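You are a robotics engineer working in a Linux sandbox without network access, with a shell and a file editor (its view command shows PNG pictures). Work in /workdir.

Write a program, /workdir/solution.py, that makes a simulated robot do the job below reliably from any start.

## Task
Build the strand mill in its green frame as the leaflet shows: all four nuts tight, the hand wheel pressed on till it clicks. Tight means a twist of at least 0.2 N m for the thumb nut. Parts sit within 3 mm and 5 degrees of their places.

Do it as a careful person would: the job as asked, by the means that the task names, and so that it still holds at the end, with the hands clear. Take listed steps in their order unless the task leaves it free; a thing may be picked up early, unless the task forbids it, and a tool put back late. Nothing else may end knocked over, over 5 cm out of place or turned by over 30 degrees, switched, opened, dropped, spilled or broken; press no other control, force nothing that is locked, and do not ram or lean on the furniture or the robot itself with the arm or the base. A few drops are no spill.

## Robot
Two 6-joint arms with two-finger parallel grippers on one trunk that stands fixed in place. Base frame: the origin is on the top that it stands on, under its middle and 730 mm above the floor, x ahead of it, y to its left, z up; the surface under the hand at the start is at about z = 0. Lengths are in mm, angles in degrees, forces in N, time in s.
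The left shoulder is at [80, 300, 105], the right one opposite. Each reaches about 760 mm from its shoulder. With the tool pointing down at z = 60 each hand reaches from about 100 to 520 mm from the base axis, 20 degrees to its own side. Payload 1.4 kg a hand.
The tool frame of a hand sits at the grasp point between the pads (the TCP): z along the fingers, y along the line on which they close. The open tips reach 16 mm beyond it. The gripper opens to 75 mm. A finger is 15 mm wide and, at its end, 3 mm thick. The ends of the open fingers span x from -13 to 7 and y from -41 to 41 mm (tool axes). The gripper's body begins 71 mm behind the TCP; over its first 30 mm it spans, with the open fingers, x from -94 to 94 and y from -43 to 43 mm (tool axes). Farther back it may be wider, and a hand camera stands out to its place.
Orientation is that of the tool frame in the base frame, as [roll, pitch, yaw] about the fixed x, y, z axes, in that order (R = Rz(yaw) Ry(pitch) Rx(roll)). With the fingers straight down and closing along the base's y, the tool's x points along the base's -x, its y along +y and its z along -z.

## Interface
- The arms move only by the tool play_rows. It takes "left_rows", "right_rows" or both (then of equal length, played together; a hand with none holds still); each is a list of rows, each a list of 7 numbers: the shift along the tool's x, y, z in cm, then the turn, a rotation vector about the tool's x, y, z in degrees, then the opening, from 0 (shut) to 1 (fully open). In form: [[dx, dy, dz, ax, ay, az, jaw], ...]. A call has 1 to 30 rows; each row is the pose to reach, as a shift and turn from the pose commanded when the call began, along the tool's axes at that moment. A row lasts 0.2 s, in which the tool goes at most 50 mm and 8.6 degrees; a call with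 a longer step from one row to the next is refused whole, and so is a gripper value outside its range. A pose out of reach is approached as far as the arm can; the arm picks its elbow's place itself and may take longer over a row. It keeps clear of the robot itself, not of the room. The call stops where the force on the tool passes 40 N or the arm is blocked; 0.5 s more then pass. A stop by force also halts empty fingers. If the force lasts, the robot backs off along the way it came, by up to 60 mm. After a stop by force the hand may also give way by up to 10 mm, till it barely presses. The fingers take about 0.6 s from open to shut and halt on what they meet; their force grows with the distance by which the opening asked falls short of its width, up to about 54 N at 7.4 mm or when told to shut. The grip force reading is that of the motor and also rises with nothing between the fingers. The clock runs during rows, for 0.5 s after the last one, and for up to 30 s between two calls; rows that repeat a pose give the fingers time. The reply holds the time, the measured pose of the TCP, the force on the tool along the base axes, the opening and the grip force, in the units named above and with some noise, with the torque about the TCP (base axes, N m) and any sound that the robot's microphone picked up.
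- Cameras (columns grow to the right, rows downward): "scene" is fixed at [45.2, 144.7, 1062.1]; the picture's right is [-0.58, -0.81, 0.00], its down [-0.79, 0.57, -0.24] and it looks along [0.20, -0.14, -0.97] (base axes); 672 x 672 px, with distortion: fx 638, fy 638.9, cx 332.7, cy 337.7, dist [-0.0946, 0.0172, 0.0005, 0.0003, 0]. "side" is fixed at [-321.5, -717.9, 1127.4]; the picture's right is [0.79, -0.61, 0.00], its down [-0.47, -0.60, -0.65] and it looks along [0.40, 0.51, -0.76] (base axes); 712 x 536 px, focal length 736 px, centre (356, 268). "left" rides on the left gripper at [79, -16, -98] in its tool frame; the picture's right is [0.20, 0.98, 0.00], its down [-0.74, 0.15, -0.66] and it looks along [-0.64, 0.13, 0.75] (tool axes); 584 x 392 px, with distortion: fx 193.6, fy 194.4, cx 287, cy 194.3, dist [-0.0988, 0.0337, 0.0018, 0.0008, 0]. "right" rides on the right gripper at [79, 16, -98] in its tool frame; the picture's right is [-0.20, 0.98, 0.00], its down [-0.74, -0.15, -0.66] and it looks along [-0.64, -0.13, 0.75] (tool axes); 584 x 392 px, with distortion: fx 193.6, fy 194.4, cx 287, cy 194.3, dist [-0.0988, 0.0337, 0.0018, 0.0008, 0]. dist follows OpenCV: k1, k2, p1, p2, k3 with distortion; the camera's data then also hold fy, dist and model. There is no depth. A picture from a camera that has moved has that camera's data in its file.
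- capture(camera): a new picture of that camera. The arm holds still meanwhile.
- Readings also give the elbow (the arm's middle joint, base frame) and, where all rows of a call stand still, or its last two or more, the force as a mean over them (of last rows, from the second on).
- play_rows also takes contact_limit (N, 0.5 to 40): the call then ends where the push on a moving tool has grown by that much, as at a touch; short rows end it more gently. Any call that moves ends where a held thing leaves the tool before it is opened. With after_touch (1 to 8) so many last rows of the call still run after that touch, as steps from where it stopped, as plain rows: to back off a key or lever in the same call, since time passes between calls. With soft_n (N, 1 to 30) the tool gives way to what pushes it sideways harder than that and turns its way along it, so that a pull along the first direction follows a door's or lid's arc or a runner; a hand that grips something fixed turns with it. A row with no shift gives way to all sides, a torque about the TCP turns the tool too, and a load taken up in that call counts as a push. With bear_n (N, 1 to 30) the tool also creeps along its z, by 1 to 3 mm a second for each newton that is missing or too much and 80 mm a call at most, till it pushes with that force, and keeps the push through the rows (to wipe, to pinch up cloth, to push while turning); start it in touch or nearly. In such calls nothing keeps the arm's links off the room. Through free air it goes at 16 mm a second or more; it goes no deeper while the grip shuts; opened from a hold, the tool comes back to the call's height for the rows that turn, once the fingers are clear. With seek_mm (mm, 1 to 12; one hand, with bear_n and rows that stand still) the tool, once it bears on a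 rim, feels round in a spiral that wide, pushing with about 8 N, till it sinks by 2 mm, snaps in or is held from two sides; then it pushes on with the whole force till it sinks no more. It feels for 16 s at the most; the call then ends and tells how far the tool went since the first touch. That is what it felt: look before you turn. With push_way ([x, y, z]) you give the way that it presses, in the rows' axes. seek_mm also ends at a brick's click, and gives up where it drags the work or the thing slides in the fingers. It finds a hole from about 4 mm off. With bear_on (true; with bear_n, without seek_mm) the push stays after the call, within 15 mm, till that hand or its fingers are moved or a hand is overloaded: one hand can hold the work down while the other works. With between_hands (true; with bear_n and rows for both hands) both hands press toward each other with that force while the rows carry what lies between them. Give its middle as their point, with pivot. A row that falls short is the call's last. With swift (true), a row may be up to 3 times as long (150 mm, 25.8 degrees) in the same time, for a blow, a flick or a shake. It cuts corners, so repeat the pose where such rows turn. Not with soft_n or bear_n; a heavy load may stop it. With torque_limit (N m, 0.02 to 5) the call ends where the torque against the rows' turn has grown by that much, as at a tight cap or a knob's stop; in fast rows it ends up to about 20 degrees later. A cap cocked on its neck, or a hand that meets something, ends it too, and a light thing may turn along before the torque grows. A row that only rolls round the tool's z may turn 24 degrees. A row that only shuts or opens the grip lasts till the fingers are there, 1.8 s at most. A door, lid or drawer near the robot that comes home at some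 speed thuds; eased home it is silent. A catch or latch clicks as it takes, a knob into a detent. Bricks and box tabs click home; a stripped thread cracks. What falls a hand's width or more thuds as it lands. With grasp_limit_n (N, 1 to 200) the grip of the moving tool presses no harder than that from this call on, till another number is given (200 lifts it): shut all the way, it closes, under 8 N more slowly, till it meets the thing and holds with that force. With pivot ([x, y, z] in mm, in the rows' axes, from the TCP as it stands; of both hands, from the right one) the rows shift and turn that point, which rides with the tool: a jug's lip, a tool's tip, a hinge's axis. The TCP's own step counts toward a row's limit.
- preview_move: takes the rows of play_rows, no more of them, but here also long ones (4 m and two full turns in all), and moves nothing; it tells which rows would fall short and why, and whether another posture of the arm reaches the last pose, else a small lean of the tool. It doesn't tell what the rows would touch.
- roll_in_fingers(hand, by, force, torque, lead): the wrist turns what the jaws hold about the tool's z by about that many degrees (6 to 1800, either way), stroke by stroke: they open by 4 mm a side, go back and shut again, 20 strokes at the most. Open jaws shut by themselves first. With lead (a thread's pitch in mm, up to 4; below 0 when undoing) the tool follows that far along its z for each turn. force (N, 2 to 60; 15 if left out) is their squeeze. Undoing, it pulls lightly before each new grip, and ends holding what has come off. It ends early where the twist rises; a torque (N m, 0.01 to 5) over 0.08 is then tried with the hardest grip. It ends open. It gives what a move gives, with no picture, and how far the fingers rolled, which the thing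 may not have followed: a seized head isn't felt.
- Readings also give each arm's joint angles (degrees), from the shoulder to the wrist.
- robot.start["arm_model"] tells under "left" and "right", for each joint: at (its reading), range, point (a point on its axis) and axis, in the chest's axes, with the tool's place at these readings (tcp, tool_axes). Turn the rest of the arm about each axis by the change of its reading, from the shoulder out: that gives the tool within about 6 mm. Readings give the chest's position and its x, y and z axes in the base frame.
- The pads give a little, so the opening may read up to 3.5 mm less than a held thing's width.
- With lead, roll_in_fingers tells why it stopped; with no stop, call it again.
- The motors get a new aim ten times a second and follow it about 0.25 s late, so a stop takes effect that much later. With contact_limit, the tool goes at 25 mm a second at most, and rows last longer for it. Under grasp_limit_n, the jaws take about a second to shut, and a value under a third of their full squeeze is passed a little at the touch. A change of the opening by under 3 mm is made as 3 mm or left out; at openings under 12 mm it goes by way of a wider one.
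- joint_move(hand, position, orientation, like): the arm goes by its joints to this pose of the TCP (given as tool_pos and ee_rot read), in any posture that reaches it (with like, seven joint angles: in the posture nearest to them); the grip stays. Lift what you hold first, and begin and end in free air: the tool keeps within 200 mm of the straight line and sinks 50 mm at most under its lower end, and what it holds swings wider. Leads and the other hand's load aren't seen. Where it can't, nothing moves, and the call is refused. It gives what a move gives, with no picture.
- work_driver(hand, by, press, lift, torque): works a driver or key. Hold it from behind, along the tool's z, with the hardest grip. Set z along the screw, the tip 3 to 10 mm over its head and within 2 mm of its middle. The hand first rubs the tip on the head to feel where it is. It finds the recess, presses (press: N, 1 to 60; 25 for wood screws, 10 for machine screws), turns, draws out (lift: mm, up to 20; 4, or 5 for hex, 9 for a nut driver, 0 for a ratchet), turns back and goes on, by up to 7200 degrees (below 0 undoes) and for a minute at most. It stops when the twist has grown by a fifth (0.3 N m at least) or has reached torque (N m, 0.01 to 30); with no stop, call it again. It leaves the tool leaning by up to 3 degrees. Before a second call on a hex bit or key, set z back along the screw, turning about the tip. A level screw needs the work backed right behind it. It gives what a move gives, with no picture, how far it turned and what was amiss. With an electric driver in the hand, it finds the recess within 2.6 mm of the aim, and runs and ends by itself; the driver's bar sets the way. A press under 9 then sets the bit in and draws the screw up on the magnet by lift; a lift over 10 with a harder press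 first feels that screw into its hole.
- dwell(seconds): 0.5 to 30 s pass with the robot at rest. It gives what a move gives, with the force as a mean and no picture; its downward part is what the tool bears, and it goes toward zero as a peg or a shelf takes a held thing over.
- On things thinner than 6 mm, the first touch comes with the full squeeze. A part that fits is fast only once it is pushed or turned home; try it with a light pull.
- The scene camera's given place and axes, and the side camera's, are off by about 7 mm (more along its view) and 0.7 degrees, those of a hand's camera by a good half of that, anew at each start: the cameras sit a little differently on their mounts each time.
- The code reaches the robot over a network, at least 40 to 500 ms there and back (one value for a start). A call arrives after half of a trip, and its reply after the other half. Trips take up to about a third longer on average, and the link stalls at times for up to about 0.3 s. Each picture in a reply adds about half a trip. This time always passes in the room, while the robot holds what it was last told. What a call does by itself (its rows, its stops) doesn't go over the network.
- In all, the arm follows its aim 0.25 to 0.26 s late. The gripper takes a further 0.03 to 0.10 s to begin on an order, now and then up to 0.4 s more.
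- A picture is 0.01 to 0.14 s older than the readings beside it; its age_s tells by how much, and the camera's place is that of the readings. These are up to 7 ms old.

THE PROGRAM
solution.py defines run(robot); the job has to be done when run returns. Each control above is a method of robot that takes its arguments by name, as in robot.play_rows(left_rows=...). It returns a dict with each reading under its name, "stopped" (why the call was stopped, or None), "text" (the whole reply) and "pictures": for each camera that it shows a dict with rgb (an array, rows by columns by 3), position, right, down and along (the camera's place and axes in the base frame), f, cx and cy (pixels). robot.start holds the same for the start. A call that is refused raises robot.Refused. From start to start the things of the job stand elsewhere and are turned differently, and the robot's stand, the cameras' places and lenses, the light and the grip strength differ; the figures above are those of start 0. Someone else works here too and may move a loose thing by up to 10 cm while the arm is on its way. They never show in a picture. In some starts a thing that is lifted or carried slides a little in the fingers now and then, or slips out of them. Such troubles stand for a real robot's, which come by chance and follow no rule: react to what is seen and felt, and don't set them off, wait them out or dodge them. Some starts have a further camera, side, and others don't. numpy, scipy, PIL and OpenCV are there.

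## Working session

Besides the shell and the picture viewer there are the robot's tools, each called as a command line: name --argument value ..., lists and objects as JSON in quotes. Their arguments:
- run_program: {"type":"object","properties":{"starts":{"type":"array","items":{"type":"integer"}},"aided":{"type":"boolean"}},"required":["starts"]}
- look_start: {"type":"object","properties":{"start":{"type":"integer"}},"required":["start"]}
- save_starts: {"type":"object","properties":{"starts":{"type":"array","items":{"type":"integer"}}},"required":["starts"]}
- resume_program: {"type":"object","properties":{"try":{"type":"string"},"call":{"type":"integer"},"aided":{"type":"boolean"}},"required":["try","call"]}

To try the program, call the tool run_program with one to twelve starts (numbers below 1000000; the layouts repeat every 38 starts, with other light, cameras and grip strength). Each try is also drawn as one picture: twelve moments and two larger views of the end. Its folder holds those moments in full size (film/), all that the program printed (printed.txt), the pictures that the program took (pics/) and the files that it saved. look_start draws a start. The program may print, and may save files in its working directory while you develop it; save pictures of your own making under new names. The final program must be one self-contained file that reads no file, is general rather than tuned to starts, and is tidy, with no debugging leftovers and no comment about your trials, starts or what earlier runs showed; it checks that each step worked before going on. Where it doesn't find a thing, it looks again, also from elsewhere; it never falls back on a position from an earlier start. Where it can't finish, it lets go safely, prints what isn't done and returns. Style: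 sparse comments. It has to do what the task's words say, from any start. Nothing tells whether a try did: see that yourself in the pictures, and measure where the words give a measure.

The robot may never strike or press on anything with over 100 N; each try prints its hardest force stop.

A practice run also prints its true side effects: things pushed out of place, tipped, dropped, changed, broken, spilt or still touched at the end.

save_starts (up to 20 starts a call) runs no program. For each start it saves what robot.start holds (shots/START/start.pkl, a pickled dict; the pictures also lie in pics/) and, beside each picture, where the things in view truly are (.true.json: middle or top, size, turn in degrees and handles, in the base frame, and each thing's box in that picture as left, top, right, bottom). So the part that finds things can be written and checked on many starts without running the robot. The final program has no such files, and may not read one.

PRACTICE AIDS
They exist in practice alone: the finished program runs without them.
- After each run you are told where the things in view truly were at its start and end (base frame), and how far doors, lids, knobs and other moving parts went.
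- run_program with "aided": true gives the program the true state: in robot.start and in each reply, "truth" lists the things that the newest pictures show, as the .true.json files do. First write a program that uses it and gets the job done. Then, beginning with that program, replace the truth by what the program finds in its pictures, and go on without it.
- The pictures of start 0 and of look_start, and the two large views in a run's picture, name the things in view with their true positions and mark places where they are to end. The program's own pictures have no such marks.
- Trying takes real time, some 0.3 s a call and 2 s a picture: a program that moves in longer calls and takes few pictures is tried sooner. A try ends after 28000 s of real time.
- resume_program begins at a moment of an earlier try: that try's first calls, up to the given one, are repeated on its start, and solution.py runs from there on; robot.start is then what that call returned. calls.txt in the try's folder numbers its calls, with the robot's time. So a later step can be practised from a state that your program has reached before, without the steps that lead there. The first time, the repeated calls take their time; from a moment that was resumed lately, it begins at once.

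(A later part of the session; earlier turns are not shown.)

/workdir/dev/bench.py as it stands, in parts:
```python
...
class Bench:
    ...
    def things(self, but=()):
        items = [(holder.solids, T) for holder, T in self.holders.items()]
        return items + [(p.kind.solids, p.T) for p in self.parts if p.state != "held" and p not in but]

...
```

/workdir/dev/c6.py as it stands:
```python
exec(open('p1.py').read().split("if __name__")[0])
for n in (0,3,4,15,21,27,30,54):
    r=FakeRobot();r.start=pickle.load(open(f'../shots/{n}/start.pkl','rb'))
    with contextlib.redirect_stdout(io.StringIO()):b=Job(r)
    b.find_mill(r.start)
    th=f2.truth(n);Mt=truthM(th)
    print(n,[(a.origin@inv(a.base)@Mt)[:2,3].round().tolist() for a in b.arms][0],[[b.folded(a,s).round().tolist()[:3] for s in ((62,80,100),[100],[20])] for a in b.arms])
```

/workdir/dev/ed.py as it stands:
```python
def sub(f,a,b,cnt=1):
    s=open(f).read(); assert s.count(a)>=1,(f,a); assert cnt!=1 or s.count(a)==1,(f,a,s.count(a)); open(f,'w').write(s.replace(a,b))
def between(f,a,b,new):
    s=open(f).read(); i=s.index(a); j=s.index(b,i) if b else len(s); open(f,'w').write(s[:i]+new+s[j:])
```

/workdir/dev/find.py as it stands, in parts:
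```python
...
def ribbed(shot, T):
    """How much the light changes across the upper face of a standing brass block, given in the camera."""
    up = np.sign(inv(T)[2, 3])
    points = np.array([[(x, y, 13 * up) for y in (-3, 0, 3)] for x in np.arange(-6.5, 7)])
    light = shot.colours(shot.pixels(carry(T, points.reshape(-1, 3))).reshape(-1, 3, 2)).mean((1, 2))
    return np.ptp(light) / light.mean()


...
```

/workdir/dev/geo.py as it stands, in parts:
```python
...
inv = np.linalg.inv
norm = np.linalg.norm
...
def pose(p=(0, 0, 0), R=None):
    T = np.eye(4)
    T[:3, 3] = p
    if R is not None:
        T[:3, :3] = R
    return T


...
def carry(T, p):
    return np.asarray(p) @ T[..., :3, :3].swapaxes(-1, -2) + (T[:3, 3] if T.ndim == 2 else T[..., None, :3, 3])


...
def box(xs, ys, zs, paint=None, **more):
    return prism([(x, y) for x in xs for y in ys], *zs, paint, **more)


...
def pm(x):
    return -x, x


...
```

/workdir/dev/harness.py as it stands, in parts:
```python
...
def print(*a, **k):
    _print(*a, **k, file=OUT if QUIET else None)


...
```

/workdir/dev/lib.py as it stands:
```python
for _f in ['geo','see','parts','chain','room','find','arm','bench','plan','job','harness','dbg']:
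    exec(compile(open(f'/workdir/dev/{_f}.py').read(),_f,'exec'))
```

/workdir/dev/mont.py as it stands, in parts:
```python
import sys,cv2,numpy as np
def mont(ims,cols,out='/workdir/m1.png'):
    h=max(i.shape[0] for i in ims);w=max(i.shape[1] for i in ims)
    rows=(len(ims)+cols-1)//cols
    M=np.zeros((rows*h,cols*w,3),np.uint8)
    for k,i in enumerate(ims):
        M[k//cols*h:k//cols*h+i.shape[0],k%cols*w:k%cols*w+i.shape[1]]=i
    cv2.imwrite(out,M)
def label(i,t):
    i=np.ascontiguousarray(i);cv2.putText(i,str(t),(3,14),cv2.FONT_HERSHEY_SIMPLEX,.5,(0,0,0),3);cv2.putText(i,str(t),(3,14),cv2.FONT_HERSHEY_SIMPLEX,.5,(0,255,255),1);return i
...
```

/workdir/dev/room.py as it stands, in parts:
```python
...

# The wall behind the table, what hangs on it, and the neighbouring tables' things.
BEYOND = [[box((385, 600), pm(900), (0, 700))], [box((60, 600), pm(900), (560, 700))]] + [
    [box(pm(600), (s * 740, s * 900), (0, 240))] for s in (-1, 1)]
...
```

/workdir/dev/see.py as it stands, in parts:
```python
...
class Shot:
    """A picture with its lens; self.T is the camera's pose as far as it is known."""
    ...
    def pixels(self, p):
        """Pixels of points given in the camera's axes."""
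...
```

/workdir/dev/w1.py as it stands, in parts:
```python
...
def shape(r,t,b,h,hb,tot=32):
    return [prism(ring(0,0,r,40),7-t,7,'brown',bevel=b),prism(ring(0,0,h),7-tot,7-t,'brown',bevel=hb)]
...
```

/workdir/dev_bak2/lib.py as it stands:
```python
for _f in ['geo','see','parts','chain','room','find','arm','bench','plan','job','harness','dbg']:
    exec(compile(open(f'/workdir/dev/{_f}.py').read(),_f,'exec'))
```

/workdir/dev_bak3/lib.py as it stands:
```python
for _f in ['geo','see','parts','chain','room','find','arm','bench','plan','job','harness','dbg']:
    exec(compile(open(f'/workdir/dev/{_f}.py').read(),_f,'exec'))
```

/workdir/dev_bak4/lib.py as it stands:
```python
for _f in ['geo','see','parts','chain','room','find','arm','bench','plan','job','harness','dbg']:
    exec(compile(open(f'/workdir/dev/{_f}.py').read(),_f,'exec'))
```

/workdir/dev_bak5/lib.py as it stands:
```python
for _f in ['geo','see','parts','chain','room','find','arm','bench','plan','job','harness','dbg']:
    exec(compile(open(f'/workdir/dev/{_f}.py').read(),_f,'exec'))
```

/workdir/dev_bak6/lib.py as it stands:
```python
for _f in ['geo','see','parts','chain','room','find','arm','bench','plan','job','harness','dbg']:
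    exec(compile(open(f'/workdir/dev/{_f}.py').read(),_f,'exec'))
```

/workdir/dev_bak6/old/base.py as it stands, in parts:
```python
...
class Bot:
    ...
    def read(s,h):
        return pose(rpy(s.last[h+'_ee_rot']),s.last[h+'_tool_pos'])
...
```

```bash
cd /workdir; ls shots/3/pics shots/27/pics shots/54/pics; python3 - <<'EOF'
import cv2,glob,numpy as np
ims=[]
for n in (3,27,54,0):
    for c in ('side','scene'):
        f=glob.glob(f'/workdir/shots/{n}/pics/*{c}.png')
        if f: 
            im=cv2.imread(f[0]); im=cv2.resize(im,(int(im.shape[1]*400/im.shape[0]),400)); cv2.putText(im,f'{n}{c}',(5,20),0,.6,(0,0,255),2); ims.append(im)
rows=[np.hstack(ims[i:i+3]) for i in range(0,len(ims),3)]
w=max(r.shape[1] for r in rows)
cv2.imwrite('/workdir/m1.png',np.vstack([np.pad(r,((0,0),(0,w-r.shape[1]),(0,0))) for r in rows]))
EOF
ls runs/035_start27
```

```text
shots/27/pics:
000_left.json
000_left.png
000_left.true.json
000_right.json
000_right.png
000_right.true.json
000_scene.json
000_scene.png
000_scene.true.json
000_side.json
000_side.png
000_side.true.json

shots/3/pics:
000_left.json
000_left.png
000_left.true.json
000_right.json
000_right.png
000_right.true.json
000_scene.json
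000_scene.png
000_scene.true.json
000_side.json
000_side.png
000_side.true.json

shots/54/pics:
000_left.json
000_left.png
000_left.true.json
000_right.json
000_right.png
000_right.true.json
000_scene.json
000_scene.png
000_scene.true.json
000_side.json
000_side.png
000_side.true.json
calls.txt
film
film.png
log.pkl
out.txt
pics
printed.txt
solution.py
```

View /workdir/m1.png

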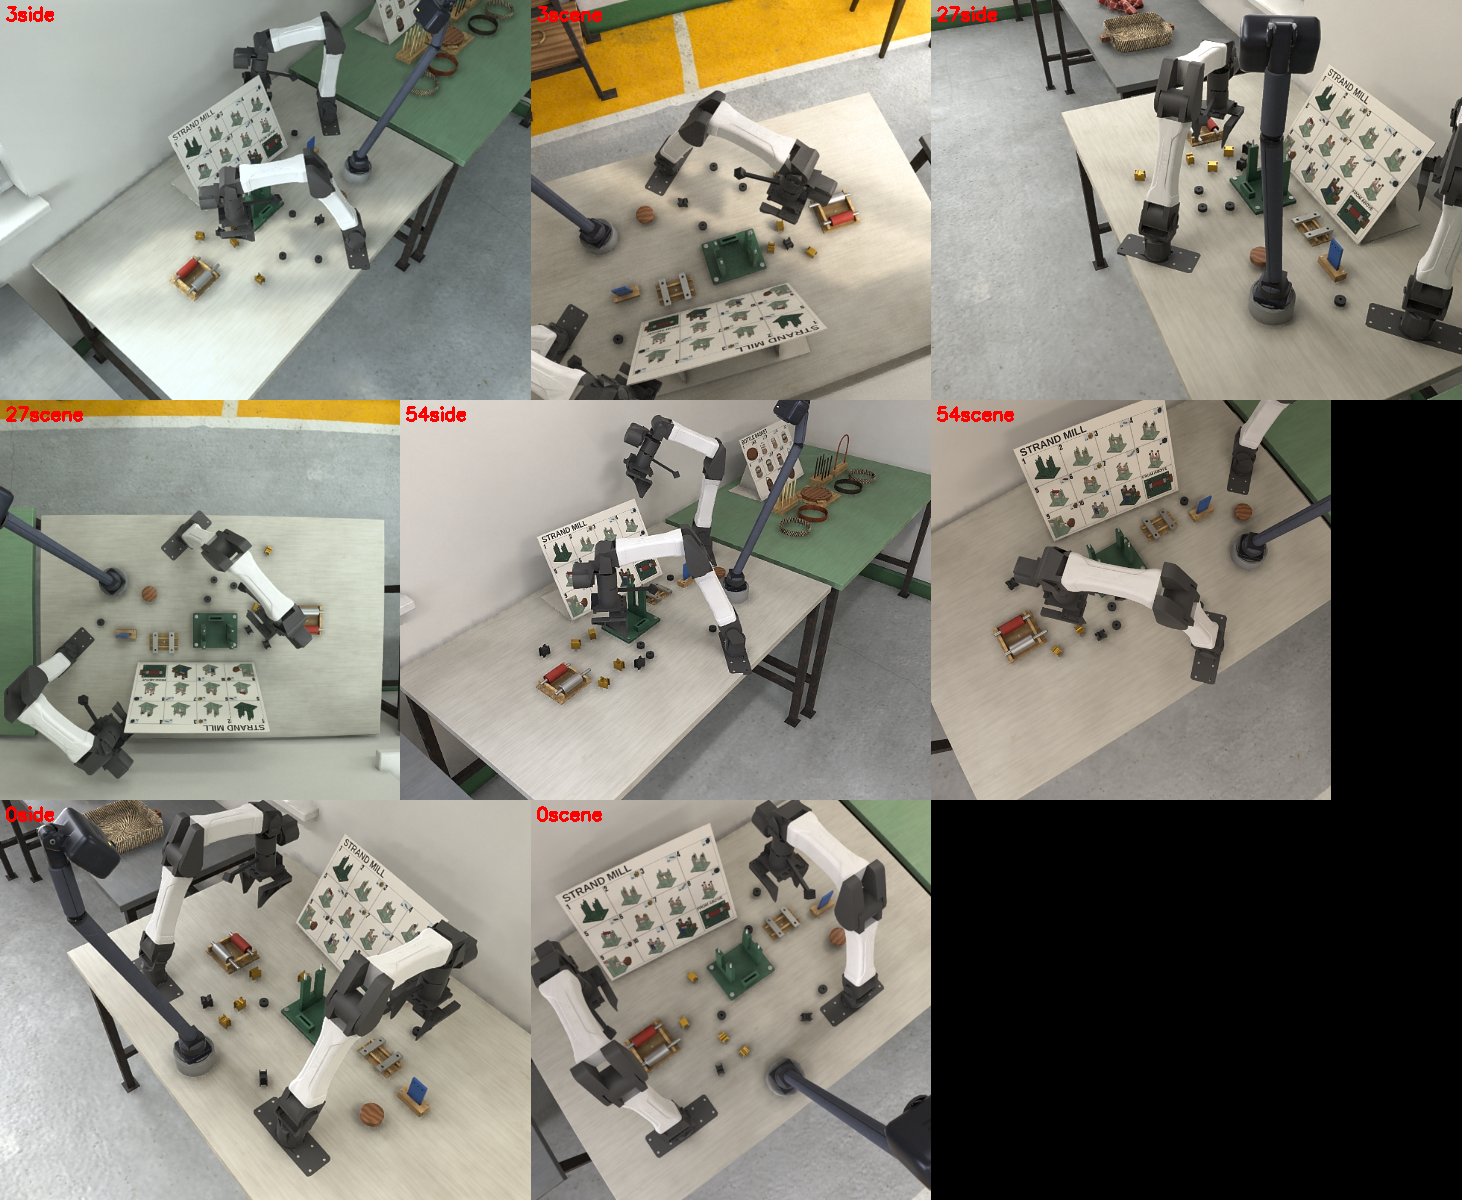

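```bash
cd /workdir; python3 - <<'EOF'
import cv2,glob,numpy as np
ims=[]
for n in list(range(39))+[54]:
    f=glob.glob(f'/workdir/shots/{n}/pics/*side.png')
    if f: 
        im=cv2.imread(f[0]); im=cv2.resize(im,(266,200),interpolation=cv2.INTER_AREA); cv2.putText(im,f'{n}',(5,20),0,.6,(0,0,255),2); ims.append(im)
rows=[np.hstack(ims[i:i+6]) for i in range(0,len(ims),6)]
w=max(r.shape[1] for r in rows)
cv2.imwrite('/workdir/m1.png',np.vstack([np.pad(r,((0,0),(0,w-r.shape[1]),(0,0))) for r in rows]))
print(len(ims))
EOF
```

```text
39
```

View /workdir/m1.png

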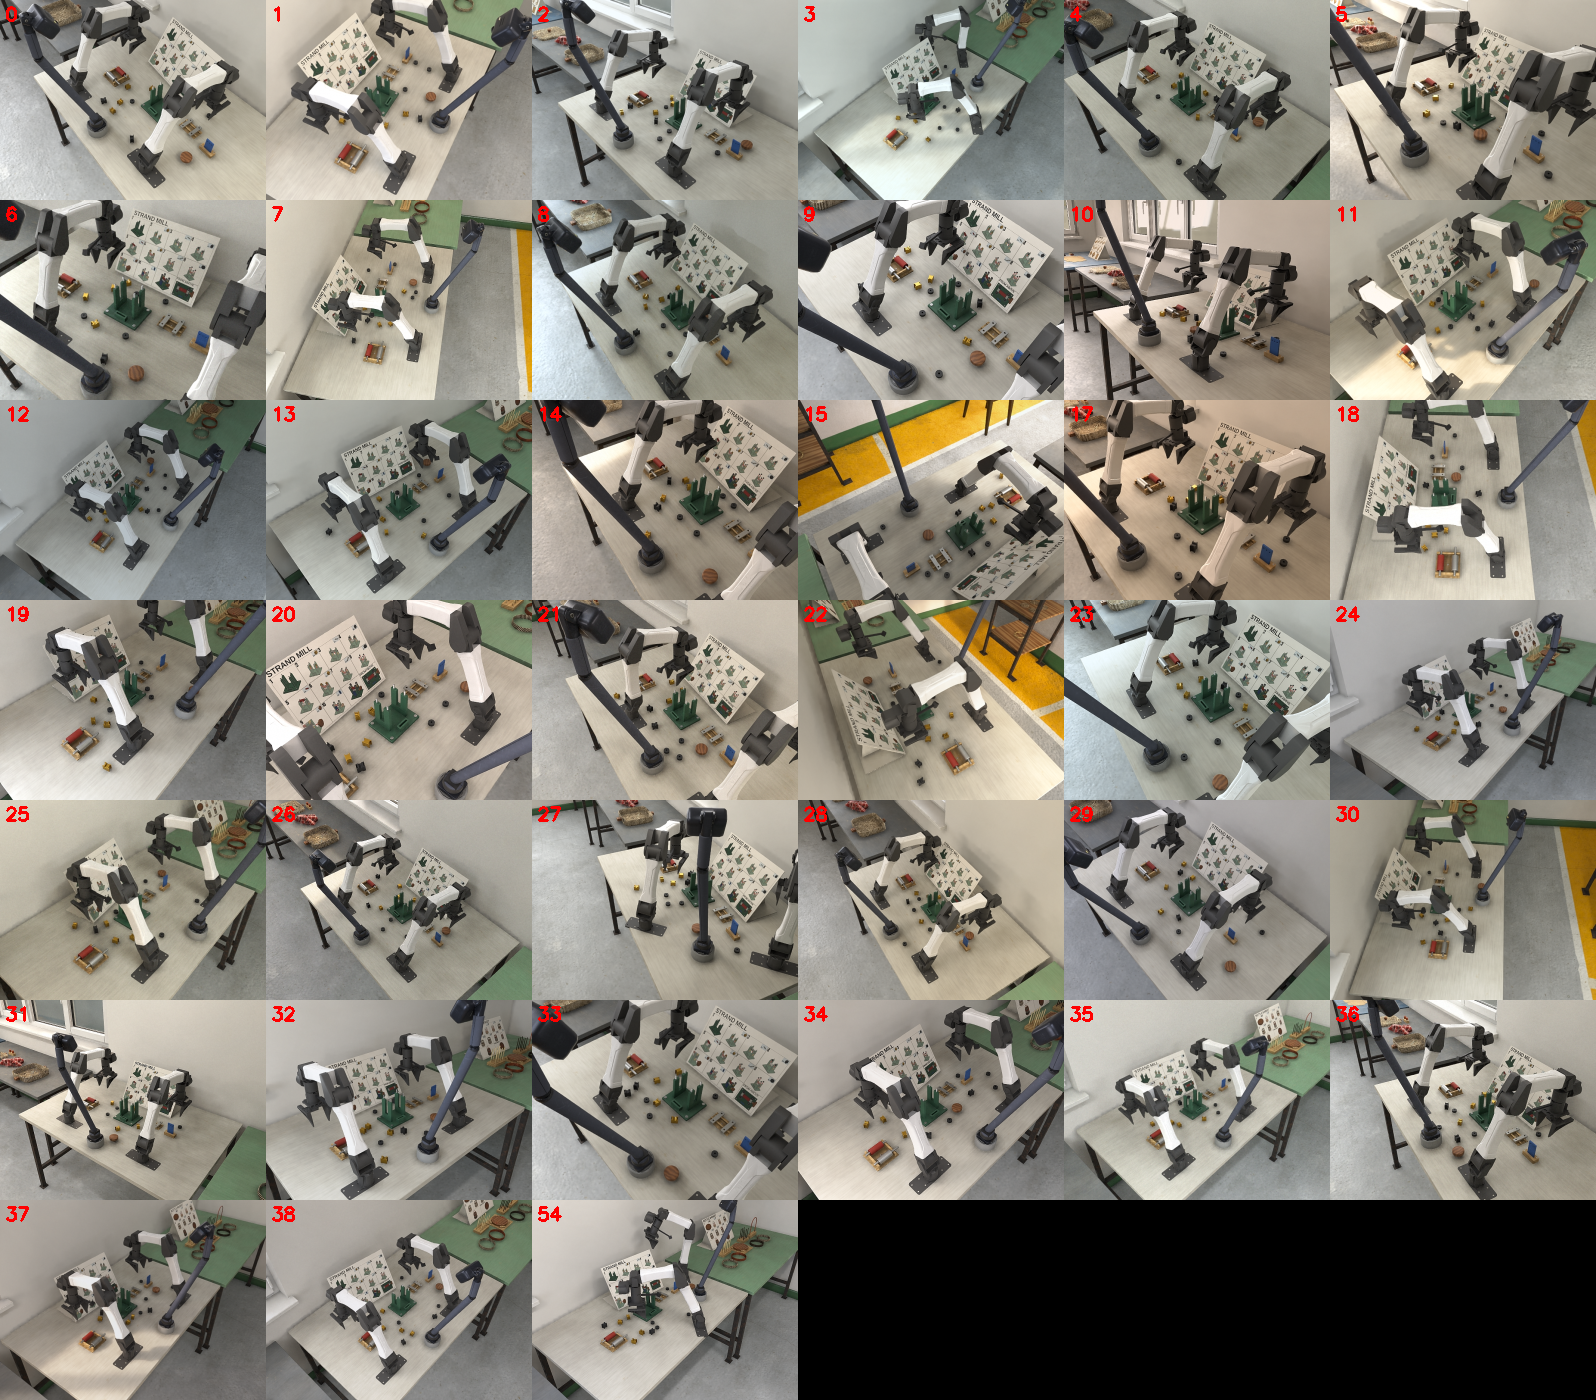

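```bash
cd /workdir; ls runs/035_start27/film; grep -rn "hangs\|shelf" dev_bak1/*.py dev_bak2/*.py | head -5; python3 - <<'EOF'
import cv2
im=cv2.imread('/workdir/runs/035_start27/film.png');print(im.shape)
s=1400/im.shape[1]
cv2.imwrite('/workdir/m1.png',cv2.resize(im,None,fx=s,fy=s,interpolation=cv2.INTER_AREA))
EOF
```

```text
00_0s.png
01_0s.png
02_5s.png
03_5s.png
04_5s.png
05_5s.png
06_13s.png
07_13s.png
08_13s.png
09_13s.png
10_13s.png
11_13s.png
(1000, 1280, 3)
```

View /workdir/m1.png

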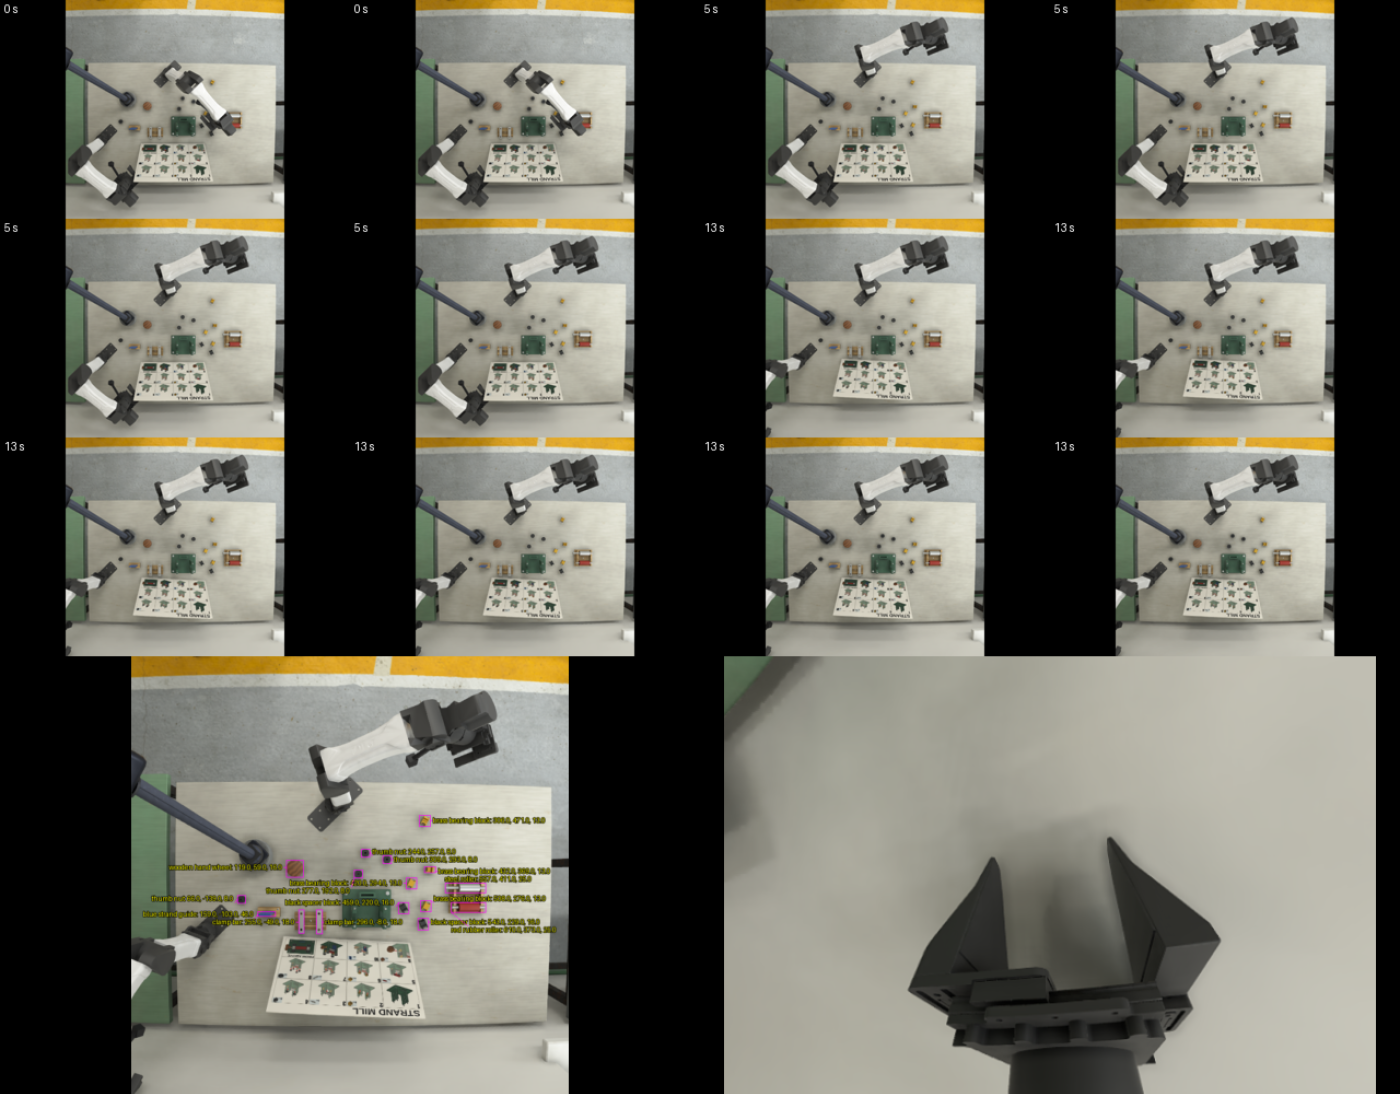

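```bash
cd /workdir/dev; python3 - <<'EOF'
from ed import *
sub('room.py','''# The wall behind the table, what hangs on it, and the neighbouring tables' things.
BEYOND = [[box((385, 600), pm(900), (0, 700))], [box((60, 600), pm(900), (560, 700))]] + [''','''# The wall behind the table, the window sill, and the neighbouring tables' things.
BEYOND = [[box((385, 600), pm(900), (0, 900))], [box((320, 600), (500, 900), (0, 300))]] + [''')
EOF
python3 c6.py; sed -n 200,283p see.py; sed -n 1,116p parts.py
```

```text
0 [5.0, 3.0] [[[62.0, -5.0, -25.0], [100.0, -5.0, -25.0], [20.0, -5.0, -25.0]], [[-62.0, -5.0, -25.0], [-100.0, -5.0, -25.0], [-20.0, -5.0, -25.0]]]
3 [-17.0, -8.0] [[[62.0, -5.0, -25.0], [100.0, -5.0, -25.0], [20.0, -5.0, -25.0]], [[-100.0, -5.0, -25.0], [-100.0, -5.0, -25.0], [-20.0, -25.0, -15.0]]]
4 [2.0, -31.0] [[[62.0, -5.0, -25.0], [100.0, -5.0, -25.0], [20.0, -5.0, -25.0]], [[-62.0, -5.0, -25.0], [-100.0, -5.0, -25.0], [-20.0, -5.0, -25.0]]]
15 [-3.0, -16.0] [[[62.0, -5.0, -25.0], [100.0, -5.0, -25.0], [20.0, -5.0, -25.0]], [[-62.0, -5.0, -25.0], [-100.0, -5.0, -25.0], [-20.0, -5.0, -25.0]]]
21 [9.0, -12.0] [[[62.0, -5.0, -25.0], [100.0, -5.0, -25.0], [20.0, -5.0, -25.0]], [[-62.0, -5.0, -25.0], [-100.0, -5.0, -25.0], [-20.0, -5.0, -25.0]]]
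27 [5.0, -17.0] [[[62.0, -5.0, -25.0], [100.0, -5.0, -25.0], [20.0, -5.0, -25.0]], [[-100.0, -5.0, -25.0], [-100.0, -5.0, -25.0], [-20.0, -25.0, -15.0]]]
30 [-4.0, 4.0] [[[62.0, -5.0, -25.0], [100.0, -5.0, -25.0], [20.0, -5.0, -25.0]], [[-62.0, -5.0, -25.0], [-100.0, -5.0, -25.0], [-20.0, -5.0, -25.0]]]
54 [4.0, 12.0] [[[62.0, -5.0, -25.0], [100.0, -5.0, -25.0], [20.0, -5.0, -25.0]], [[-100.0, -5.0, -25.0], [-100.0, -5.0, -25.0], [-20.0, -25.0, -15.0]]]
def spread(mm, degrees):
    return np.diag(np.r_[np.ones(3) * mm, np.ones(3) * degrees])


class Fit:
    """Lays one item of a scene onto the edges of a shot; doubt's columns are the twists that it may take."""

    def __init__(self, shot, scene, index, doubt, reaches=(4, 2, 2), mean=None):
        scene = list(scene)
        solids, T = scene[index]
        mean = T if mean is None else mean
        z = np.linalg.lstsq(doubt, untwist(inv(mean) @ T), rcond=None)[0]
        self.info, self.score, self.count, self.agree = np.zeros((6, 6)), 0.0, 0.0, 0.0
        for reach in reaches:
            scene[index] = solids, T
            self.outline = edge = Outline(shot, scene, index, max(2.5, reach / 2) if len(solids) > 8 else 1.5)
            if len(edge.points) < 8:
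                break
            edge.match(shot, T, reach)
            for scale in np.array([1, 0.6, 0.35, 0.25]) * reach:
                miss, J = edge.miss(shot, T), edge.slopes(shot, T)
                weight = edge.trust / (1 + (miss / scale) ** 2) ** 2 / (0.3 * reach) ** 2
                self.info = J.T @ (J * weight[:, None])
                z -= np.linalg.solve(doubt.T @ self.info @ doubt + np.eye(len(z)), doubt.T @ J.T @ (weight * miss) + z)
                T = mean @ twist(doubt @ z)
            self.count = (edge.trust * np.exp(-(edge.miss(shot, T) / 0.7) ** 2)).sum()
            self.agree = self.count / (edge.trust.sum() + 3)
            self.score = self.count / (edge.weight * np.where(edge.paints[:, 0] == edge.paints[:, 1], 0.1, 1)).sum()
        self.T, self.surprise = T, norm(z)


def outline_of(shot, solid, T):
    """A solid's silhouette as a polygon in eighths of a pixel."""
    p = carry(T, solid.points)
    if p[:, 2].max() < 10:
        return None
    if solid.radius > 0.12 * p[:, 2].min():
        p = carry(T, np.linspace(solid.edges[:, 0], solid.edges[:, 1], 5).reshape(-1, 3))
    return cv2.convexHull((shot.pixels(p[p[:, 2] > 5]) * 8).astype(np.int32))


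def silhouette(shot, scene, grow=0):
    mask = np.zeros(shot.hidden.shape, np.uint8)
    for solids, T in scene:
        for polygon in (outline_of(shot, solid, T) for solid in solids):
            if polygon is not None:
                cv2.fillConvexPoly(mask, polygon, 1, shift=3)
    return cv2.dilate(mask, np.ones((2 * grow + 1,) * 2, np.uint8)) > 0


def cover(shot, solids, T, reach):
    """Turns a pose about the lens till the solids cover their paints (bare steel: their edges) best.
    Gives the gain, the share met and the pose."""
    drawn = [(s, outline_of(shot, s, T)) for s in sorted(solids, key=lambda s: carry(T, s.middle)[2] - s.middle[2], reverse=True)]
    if T[2, 3] < 25 or any(polygon is None for _, polygon in drawn):
        return 0.0, 0.0, T
    corners = np.vstack([polygon for _, polygon in drawn])[:, 0] // 8
    lo, hi = np.maximum(corners.min(0) - 5, 0), np.minimum(corners.max(0) + 6, shot.size)
    if (hi - lo).min() < 8:
        return 0.0, 0.0, T
    labels = np.zeros((hi - lo)[::-1], np.uint8)
    for solid, polygon in drawn:
        cv2.fillConvexPoly(labels, (polygon - lo * 8).astype(np.int32), PAINTS.index(solid.paint) + 1, shift=3)
    around = cv2.dilate(labels, np.ones((9, 9), np.uint8)) > cv2.dilate(labels, np.ones((3, 3), np.uint8)) * 16
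    start, stop = np.maximum(lo - reach, 0), np.minimum(hi + reach, shot.size)
    window = np.s_[start[1]:stop[1], start[0]:stop[0]]
    gain, area, seen = 0.0, 1, ~shot.hidden[window]
    paints = {s.paint for s in solids} - {"steel"}
    for paint in paints:
        inside = labels == PAINTS.index(paint) + 1
        mask = shot.masks[paint][window]
        gain += cv2.matchTemplate((2 * mask - 1) * seen, inside.astype(np.float32), cv2.TM_CCORR)
        gain -= cv2.matchTemplate(mask * seen, around.astype(np.float32), cv2.TM_CCORR) / 2
        area += inside.sum()
    if not paints:
        for cut in solids[0].cuts:
            cv2.fillConvexPoly(labels, (outline_of(shot, cut, T) - lo * 8).astype(np.int32), 0, shift=3)
        edges = edge_field(1 + 0.2 * (labels > 0))
        grey = cv2.matchTemplate(shot.masks["steel"][window], np.float32(labels > 0), cv2.TM_CCORR) / ((labels > 0).sum() + 1)
        gain = cv2.matchTemplate(shot.edges[window] * seen[..., None], edges, cv2.TM_CCORR) * ramp(grey, 0.2, 0.7)
        area += (edges ** 2).sum()
    _, best, _, at = cv2.minMaxLoc(gain)
    old, new = shot.rays([(lo + hi) / 2, (lo + hi) / 2 + start + at - lo])
    return best, best / area, pose(R=rot(np.degrees(np.cross(old, new)))) @ T

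# ---------------------------------------------------------------- the kit, in the mill's axes:
# x from the guide's pocket toward the towers, y along the rollers (the wheel is at -y), z up

TOWER_Y, STUD_X, SLOT_Z, POST_Z, STUD_Z, POCKET_X = 45.0, 26.0, 45.3, 128.3, 147.2, -58.0
SHAFT_END = -78.5
TIP, PAD = 16.0, 6.0


def frame_shape():
    solids = [box((-74.8, 49.8), pm(79.8), (0.6, 11.2), "green", bevel=1.5),
              box((-68, -48), pm(27), (11.2, 31.9), "green", bevel=1.5, cuts=[box((-61.6, -54.4), pm(20.6), (16, 31.9))])]
    for s in (-1, 1):
        ys = s * 39, s * 51
        solids.append(box(pm(37), ys, (11.2, SLOT_Z), "green", bevel=1.5))
        for t in (-1, 1):
            solids += [box((t * 10.3, t * 37), ys, (SLOT_Z, POST_Z), "green", bevel=1.5),
                       prism(ring(t * STUD_X, s * TOWER_Y, 2.9, 16), POST_Z, STUD_Z, "steel"),
                       prism(ring(t * 50.5 - 12.5, s * 68, 6.7, 6), 11.2, 15.9, "steel")]
    return solids


def block_shape(height, paint, grooves):
    cuts = [box((s * 9.9, s * 14.4), pm(6.42), pm(height / 2)) for s in (-1, 1)]
    cuts += [prism([(x, s * (height / 2 + z)) for x, z in ring(0, 0, 5.5, 20) if z < 1e-6], *pm(9.35), axis=1)
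             for s in grooves]
    return [box(pm(14.4), pm(9.35), pm(height / 2), paint, bevel=0.4, cuts=cuts)]


def roller_shape(paint, end):
    return [prism(ring(0, 0, 15, 32), -34, 34, paint, axis=1, bevel=0.5),
            prism(ring(0, 0, 5), end, 56.5, "steel", axis=1, bevel=0.8)]


def bore(x, y, r, lo, hi, axis=2):
    return prism(ring(x, y, r, 16), lo, hi, axis=axis)


FRAME = frame_shape()
CRADLE = [box(pm(55), pm(60), (0, 6), "wood")] + [
    box(pm(52), (s * 42, s * 50), (6, 26), "wood", cuts=[box((x - 6, x + 6), (s * 42, s * 50), (20, 26)) for x in pm(32)])
    for s in (-1, 1)]
RACK = [box(pm(29), pm(52), (0, 4.6), "wood")] + [box((s * 12, s * 18), pm(50), (4.6, 14), "wood") for s in (-1, 1)]
STAND = [box(pm(16), pm(36), (0, 19.8), "wood", bevel=1)]


def turns(axis, count):
    return np.array([pose(R=rot(axis * 360 * k / count)) for k in range(count)])


def product(a, b):
    return (a[:, None] @ b).reshape(-1, 4, 4)


class Kind:
    """A sort of part: its shape, the turns that leave it the same, how it can lie and how it can be pinched."""

    def __init__(self, name, solids, same, rests, pinches, mass=0.0):
        self.name, self.solids, self.same, self.mass = name, solids, same, mass
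        self.paint = solids[0].paint
        self.corners = np.vstack([s.points for s in solids])
        self.size = norm(self.corners, axis=1).max()
        self.rests = [pose(EZ * -(self.corners @ rot(v).T)[:, 2].min(), rot(v)) for v in rests]
        grasps, widths, costs = [], [], []
        for axis, width, spot, cost in pinches:
            along = EY if axis[2] else EZ
            start = np.column_stack([np.cross(axis, along), axis, along])
            for angle in np.arange(0, 360, 7.5):
                R = rot(axis * angle) @ start
                grasps.append(pose(np.array(spot) - (TIP - PAD) * R[:, 2], R))
                widths.append(width)
                costs.append(cost)
        self.grasps, self.widths, self.costs = np.array(grasps), np.array(widths), np.array(costs)

    def yaws(self, rest, step):
        """The headings that make a difference to a part that lies so."""
        up = rest[2, :3]
        return range(0, 360 // (self.same[:, :3, :3] @ up @ up > 0.999).sum(), step)

    def turnover(self, A, B):
        """The angle between the ways up of two poses of the part."""
        return np.degrees(np.arccos(np.clip(((A @ self.same)[:, 2, :3] @ B[2, :3]).max(), -1, 1)))

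    def apart(self, A, B):
        """Distance and angle between two poses of the part."""
        return norm(A[:3, 3] - B[:3, 3]), norm(rotvec(inv(A) @ B @ self.same), axis=1).min()


def block_pinches(height, ends):
    return [(EY, 18.8, (0, 0, s * (height / 2 - depth)), 0.0) for s in ends for depth in (4, 7)] + [
        (EY, 18.8, (0, 0, 0), 0.5), (EX, 29, (0, 0, 0), 6.0), (EZ, height, (0, 0, 0), 6.0)]


HALF_X, HALF_Y, HALF_Z = (turns(axis, 2) for axis in np.eye(3))
UPRIGHT, OVER, ON_X, ON_Y = (0, 0, 0), (0, 180, 0), (0, 90, 0), (90, 0, 0)
BRASS = Kind("brass block", block_shape(26, "brass", (1,)), HALF_Z, (UPRIGHT, OVER, ON_X, ON_Y),
             block_pinches(26, (1, -1)), 0.09)
SPACER = Kind("spacer block", block_shape(31, "black", (1, -1)), product(HALF_Z, HALF_Y), (UPRIGHT, ON_X, ON_Y),
              block_pinches(31, (1,)))
STEEL = Kind("steel roller", roller_shape("steel", SHAFT_END), turns(EY, 36), (UPRIGHT,),
             [(s * EX, 30, (0, y, 0), abs(y) / 10) for s in (1, -1) for y in (0, -10, 10)], 0.4)
RED = Kind("red roller", roller_shape("red", -56.5), product(turns(EY, 36), HALF_Z), (UPRIGHT,),
           [(EX, 30, (0, y, 0), abs(y) / 10) for y in (0, -10, 10)], 0.12)
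BAR = Kind("clamp bar", [box(pm(38), pm(9), pm(4), "steel", bevel=0.5, cuts=[bore(x, 0, 3.9, -4, 4) for x in pm(STUD_X)])],
           product(HALF_Z, HALF_Y), (UPRIGHT, ON_Y),
           [(EY, 18, (0, 0, 3), 0.0), (EY, 18, (7, 0, 3), 4.0), (EY, 18, (0, 0, 5.5), 4.0), (EZ, 8, (0, 4, 0), 6.0)], 0.08)
NUT = Kind("thumb nut", [prism(ring(0, 0, 13, 12, 15), -3, 8, "black", cuts=[bore(0, 0, 3.3, -3, 8)]),
                         prism(ring(0, 0, 7, 16), -8, -3, "black", cuts=[bore(0, 0, 3.3, -8, -3)])],
           turns(EZ, 24), (UPRIGHT, (42, 0, 0), ON_Y, OVER), [(EY, 25.1, (0, 0, z), cost) for z, cost in ((2, 0.0), (-1.5, 5.0))])
WHEEL = Kind("hand wheel", [prism(ring(0, 0, 27, 40), -7.5, 7.5, "brown", bevel=1.7),
                            prism(ring(0, 0, 11), -24.5, -7.5, "brown", bevel=1.9, cuts=[bore(0, 0, 5, -24.5, -7.5)])],
             turns(EZ, 36), (UPRIGHT, (46, 0, 0), ON_Y, OVER), [(EY, 54, (0, 0, 0), 0.0), (EY, 22, (0, 0, -18), 12.0)])
GUIDE = Kind("strand guide", [box(pm(3), pm(20), pm(41), "blue", bevel=0.5,
                                  cuts=[bore(y, 30, 2.25, -3, 3, axis=0) for y in (-12, 0, 12)])],
             HALF_Z, (ON_X, ON_Y), [(EY, 40, (x, 0, z), x) for x in (0, 4.5, 6.5) for z in (32, 20)]
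             + [(EX, 6, (0, 0, 30), 1.0), (EX, 6, (0, 10, 20), 6.0)])
```

```bash
cd /workdir/dev; ls ../runs | tr '\n' ' '; cat > d1.py <<'EOF'
exec(open('/workdir/dev/lib.py').read())
import os
out=[]
for d in sorted(glob.glob('/workdir/runs/0*_start*')):
    if not os.path.exists(d+'/log.pkl') or int(os.path.basename(d)[:3])<14: continue
    try:
        log,notes,check=pickle.load(open(d+'/log.pkl','rb'))
    except Exception as e: print(d,e);continue
    L={n:r for n,name,k,r in log};done=set()
    for m,tag,uv,tr,ms,T in notes[::-1]:
        if tag!='locate' or m in done or m not in L or not L[m].get('truth') or not L[m]['pictures']: continue
        done.add(m)
        cam,p=list(L[m]['pictures'].items())[0]
        c=uv.mean(0)
        for t in L[m]['truth']:
            b=t.get('box')
            if isinstance(b,dict): b=b.get(cam)
            if 'brass' in t['name'] and b and abs((b[0]+b[2])/2-c[0])<10 and abs((b[1]+b[3])/2-c[1])<12 and (t['tilt']<3 or t['tilt']>177) and t['centre'][2]<20:
                out.append(dict(run=os.path.basename(d),n=m,pic=p,T=T,up=t['tilt']<3))
    print(d[-12:],len(out),end=';')
pickle.dump(out,open('/tmp/brass.pkl','wb'))
EOF
python3 - <<'EOF'
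import pickle
log,notes,check=pickle.load(open('/workdir/runs/035_start24/log.pkl','rb'))
for n,name,k,r in log:
    if r['pictures'] and n>30:
        print(n,list(r['pictures']),[t for t in r['truth'] if 'brass' in t['name']][:1]);break
EOF
```

```text
003_start1 004_start4 005_start4 006_start1 006_start12 006_start8 007_start1 008_start0 008_start3 009_start0 009_start2 010_start2 011_start0 011_start10 011_start13 011_start2 011_start20 011_start5 011_start7 011_start9 012_start0 013_start0 013_start4 013_start5 014_start0 015_start0 016_start0 017_start0 018_start0 019_start0 020_start0 021_start0 022_start0 023_start1 023_start2 023_start3 023_start4 023_start5 023_start6 023_start7 023_start8 024_start10 024_start11 024_start12 024_start13 024_start14 024_start9 025_start1 025_start2 025_start3 025_start4 025_start5 025_start6 025_start7 025_start8 026_start2 026_start20 026_start21 026_start25 026_start28 026_start3 026_start4 026_start5 027_start2 027_start20 027_start21 027_start25 027_start3 027_start33 027_start4 027_start5 028_start0 029_start40 029_start43 030_start15 030_start17 030_start18 030_start19 030_start22 030_start23 030_start33 030_start4 031_start33 032_start18 032_start4 032_start53 032_start55 032_start60 032_start63 033_start4 033_start63 034_start4 034_start63 035_start101 035_start24 035_start26 035_start27 035_start29 035_start30 035_start31 035_start42 32 ['left'] [{'name': 'brass bearing block', 'centre': [423.0, 180.0, 13.0], 'size': [19.0, 29.0, 26.0], 'yaw': 98.0, 'tilt': 0, 'foot_top_z': [0.0, 26.0]}]
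```

```bash
cd /workdir/dev; python3 - <<'EOF'
s=open('d1.py').read()
i=s.index("        c=uv.mean(0)");j=s.index("    print(d[-12:]")
s=s[:i]+'''        C=pose(p['position'],np.column_stack([p[k] for k in ('right','down','along')]))
        c=(C@T)[:3,3]
        ts=sorted([t for t in L[m]['truth']],key=lambda t:norm(c[:2]-t['centre'][:2]))
        t=ts[0]
        if 'brass' in t['name'] and norm(c[:2]-t['centre'][:2])<22 and (t['tilt']<3 or t['tilt']>177) and t['centre'][2]<20 and abs((C@T)[2,2])>0.95:
            out.append(dict(run=os.path.basename(d),n=m,pic=p,T=T,up=t['tilt']<3,believed=(C@T)[2,2]>0))
'''+s[j:]
open('d1.py','w').write(s)
EOF
time python3 d1.py | tail -c 300; cat > d2.py <<'EOF'
exec(open('/workdir/dev/lib.py').read())
D=pickle.load(open('/tmp/brass.pkl','rb'))
def load(d): return Shot(dict(d['pic'],rgb=cv2.imdecode(d['pic']['rgb'],-1)))
if __name__=='__main__':
    rows=[]
    for d in D:
        rows.append((d['up'],d['believed'],ribbed(load(d),d['T']),norm(d['T'][:3,3])))
    r=np.array(rows,float)
    for up in (0,1):
        k=r[:,0]==up;print(up,k.sum(),'wrong',(r[k,1]!=up).sum(),np.percentile(r[k,2],[0,1,5,25,50,75,95,99,100]))
    print(np.percentile(r[:,3],[0,10,50,90,100]))
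    for d,x in zip(D,r):
        if (x[2]>.25)!=x[0] or x[0]!=x[1]:print(d['run'][:3]+d['run'][9:],d['n'],x,end='; ')
EOF
python3 d2.py
```

```text
tart18 646;s/032_start4 662;/032_start53 686;/032_start55 704;/032_start60 720;/032_start63 736;s/033_start4 736;/033_start63 736;s/034_start4 740;/034_start63 744;035_start101 760;/035_start24 830;/035_start26 850;/035_start27 850;/035_start29 866;/035_start30 878;/035_start31 898;/035_start42 920;0 405 wrong 29 [0.01 0.02 0.02 0.03 0.05 0.07 0.45 0.49 0.82]
1 515 wrong 0 [0.17 0.3  0.46 0.74 0.97 1.22 1.61 2.28 2.81]
[124.96 138.12 158.14 191.19 306.26]
0232 268 [  0.     0.     0.27 136.23]; 0233 68 [  1.     1.     0.23 151.29]; 0252 867 [  0.     0.     0.52 140.89]; 0252 863 [  0.     0.     0.32 157.77]; 0256 307 [  0.     0.     0.27 144.39]; 0256 305 [  0.     0.     0.54 162.69]; 0272 289 [  0.     0.     0.27 136.67]; 02733 87 [  1.     1.     0.17 146.78]; 03015 931 [  0.     0.     0.49 138.26]; 03253 388 [  0.     0.     0.82 132.69]; 03253 385 [  0.     0.     0.31 151.57]; 03524 603 [  0.     1.     0.45 189.04]; 03524 591 [  0.     1.     0.48 188.3 ]; 03524 579 [  0.     1.     0.46 189.89]; 03524 567 [  0.     1.     0.43 189.42]; 03524 555 [  0.     1.     0.49 189.55]; 03524 543 [  0.     1.     0.46 188.59]; 03524 531 [  0.     1.     0.39 189.28]; 03524 519 [  0.     1.     0.47 189.35]; 03524 507 [  0.     1.     0.46 188.77]; 03524 495 [  0.     1.     0.38 188.47]; 03524 483 [  0.     1.     0.43 188.86]; 03524 471 [  0.     1.     0.42 188.69]; 03524 459 [  0.     1.     0.39 188.98]; 03524 447 [  0.     1.     0.48 188.78]; 03524 435 [  0.     1.     0.45 189.16]; 03524 423 [  0.     1.     0.47 189.25]; 03524 411 [  0.     1.     0.44 189.32]; 03524 399 [  0.     1.     0.45 189.22]; 03524 387 [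  0.     1.     0.51 188.87]; 03524 375 [  0.     1.     0.47 188.82]; 03524 363 [  0.     1.     0.4  189.28]; 03524 351 [  0.     1.     0.45 188.62]; 03524 339 [  0.     1.     0.46 188.04]; 03524 327 [  0.     1.     0.46 189.26]; 03524 315 [  0.     1.     0.46 188.68]; 03524 303 [  0.     1.     0.39 189.07]; 03524 291 [  0.     1.     0.44 189.22]; 03524 279 [  0.     1.     0.39 189.82]; 03524 240 [  0.     1.     0.49 190.91]; 
real	0m8.329s
user	0m5.933s
sys	0m2.495s
```

```bash
cd /workdir/dev; cat > d3.py <<'EOF'
exec(open('d2.py').read().split("if __name__")[0])
def crop(d,tag,sc=5,w=25):
    s=load(d);c=s.pixels(d['T'][:3,3]);r=w*s.focal[0]/d['T'][2,3]
    k=200/(2*r);M=np.array([[k,0,100-k*c[0]],[0,k,100-k*c[1]]])
    im=cv2.warpAffine(np.uint8(np.clip(s.rgb*150,0,255))[...,::-1],M,(200,200),flags=cv2.INTER_CUBIC)
    up=np.sign(inv(d['T'])[2,3])
    for x in (-6.5,6.5):
        for y in (-3,3):
            p=M@(*s.pixels(carry(d['T'],(x,y,13*up))),1);cv2.circle(im,tuple(p.astype(int).tolist()),1,(255,0,0),-1)
    return label(im,tag)
if __name__=='__main__':
    v=np.array([ribbed(load(d),d['T']) for d in D]);up=np.array([d['up'] for d in D])
    a=[k for k in np.argsort(-v) if not up[k] and not (D[k]['run']=='035_start24' and D[k]['n']>300)][:16]
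    b=[k for k in np.argsort(v) if up[k]][:16]
    mont([crop(D[k],'%s %.2f'%('up' if up[k] else 'dn',v[k])) for k in a+b],8)
EOF
python3 d3.py; cat mont.py
```

```text
import sys,cv2,numpy as np
def mont(ims,cols,out='/workdir/m1.png'):
    h=max(i.shape[0] for i in ims);w=max(i.shape[1] for i in ims)
    rows=(len(ims)+cols-1)//cols
    M=np.zeros((rows*h,cols*w,3),np.uint8)
    for k,i in enumerate(ims):
        M[k//cols*h:k//cols*h+i.shape[0],k%cols*w:k%cols*w+i.shape[1]]=i
    cv2.imwrite(out,M)
def label(i,t):
    i=np.ascontiguousarray(i);cv2.putText(i,str(t),(3,14),cv2.FONT_HERSHEY_SIMPLEX,.5,(0,0,0),3);cv2.putText(i,str(t),(3,14),cv2.FONT_HERSHEY_SIMPLEX,.5,(0,255,255),1);return i
if __name__=='__main__':
    cols=int(sys.argv[1]);sc=float(sys.argv[2])
    mont([label(cv2.resize(cv2.imread(f),None,fx=sc,fy=sc,interpolation=cv2.INTER_CUBIC),f.split('/')[-1]) for f in sys.argv[3:]],cols)
```

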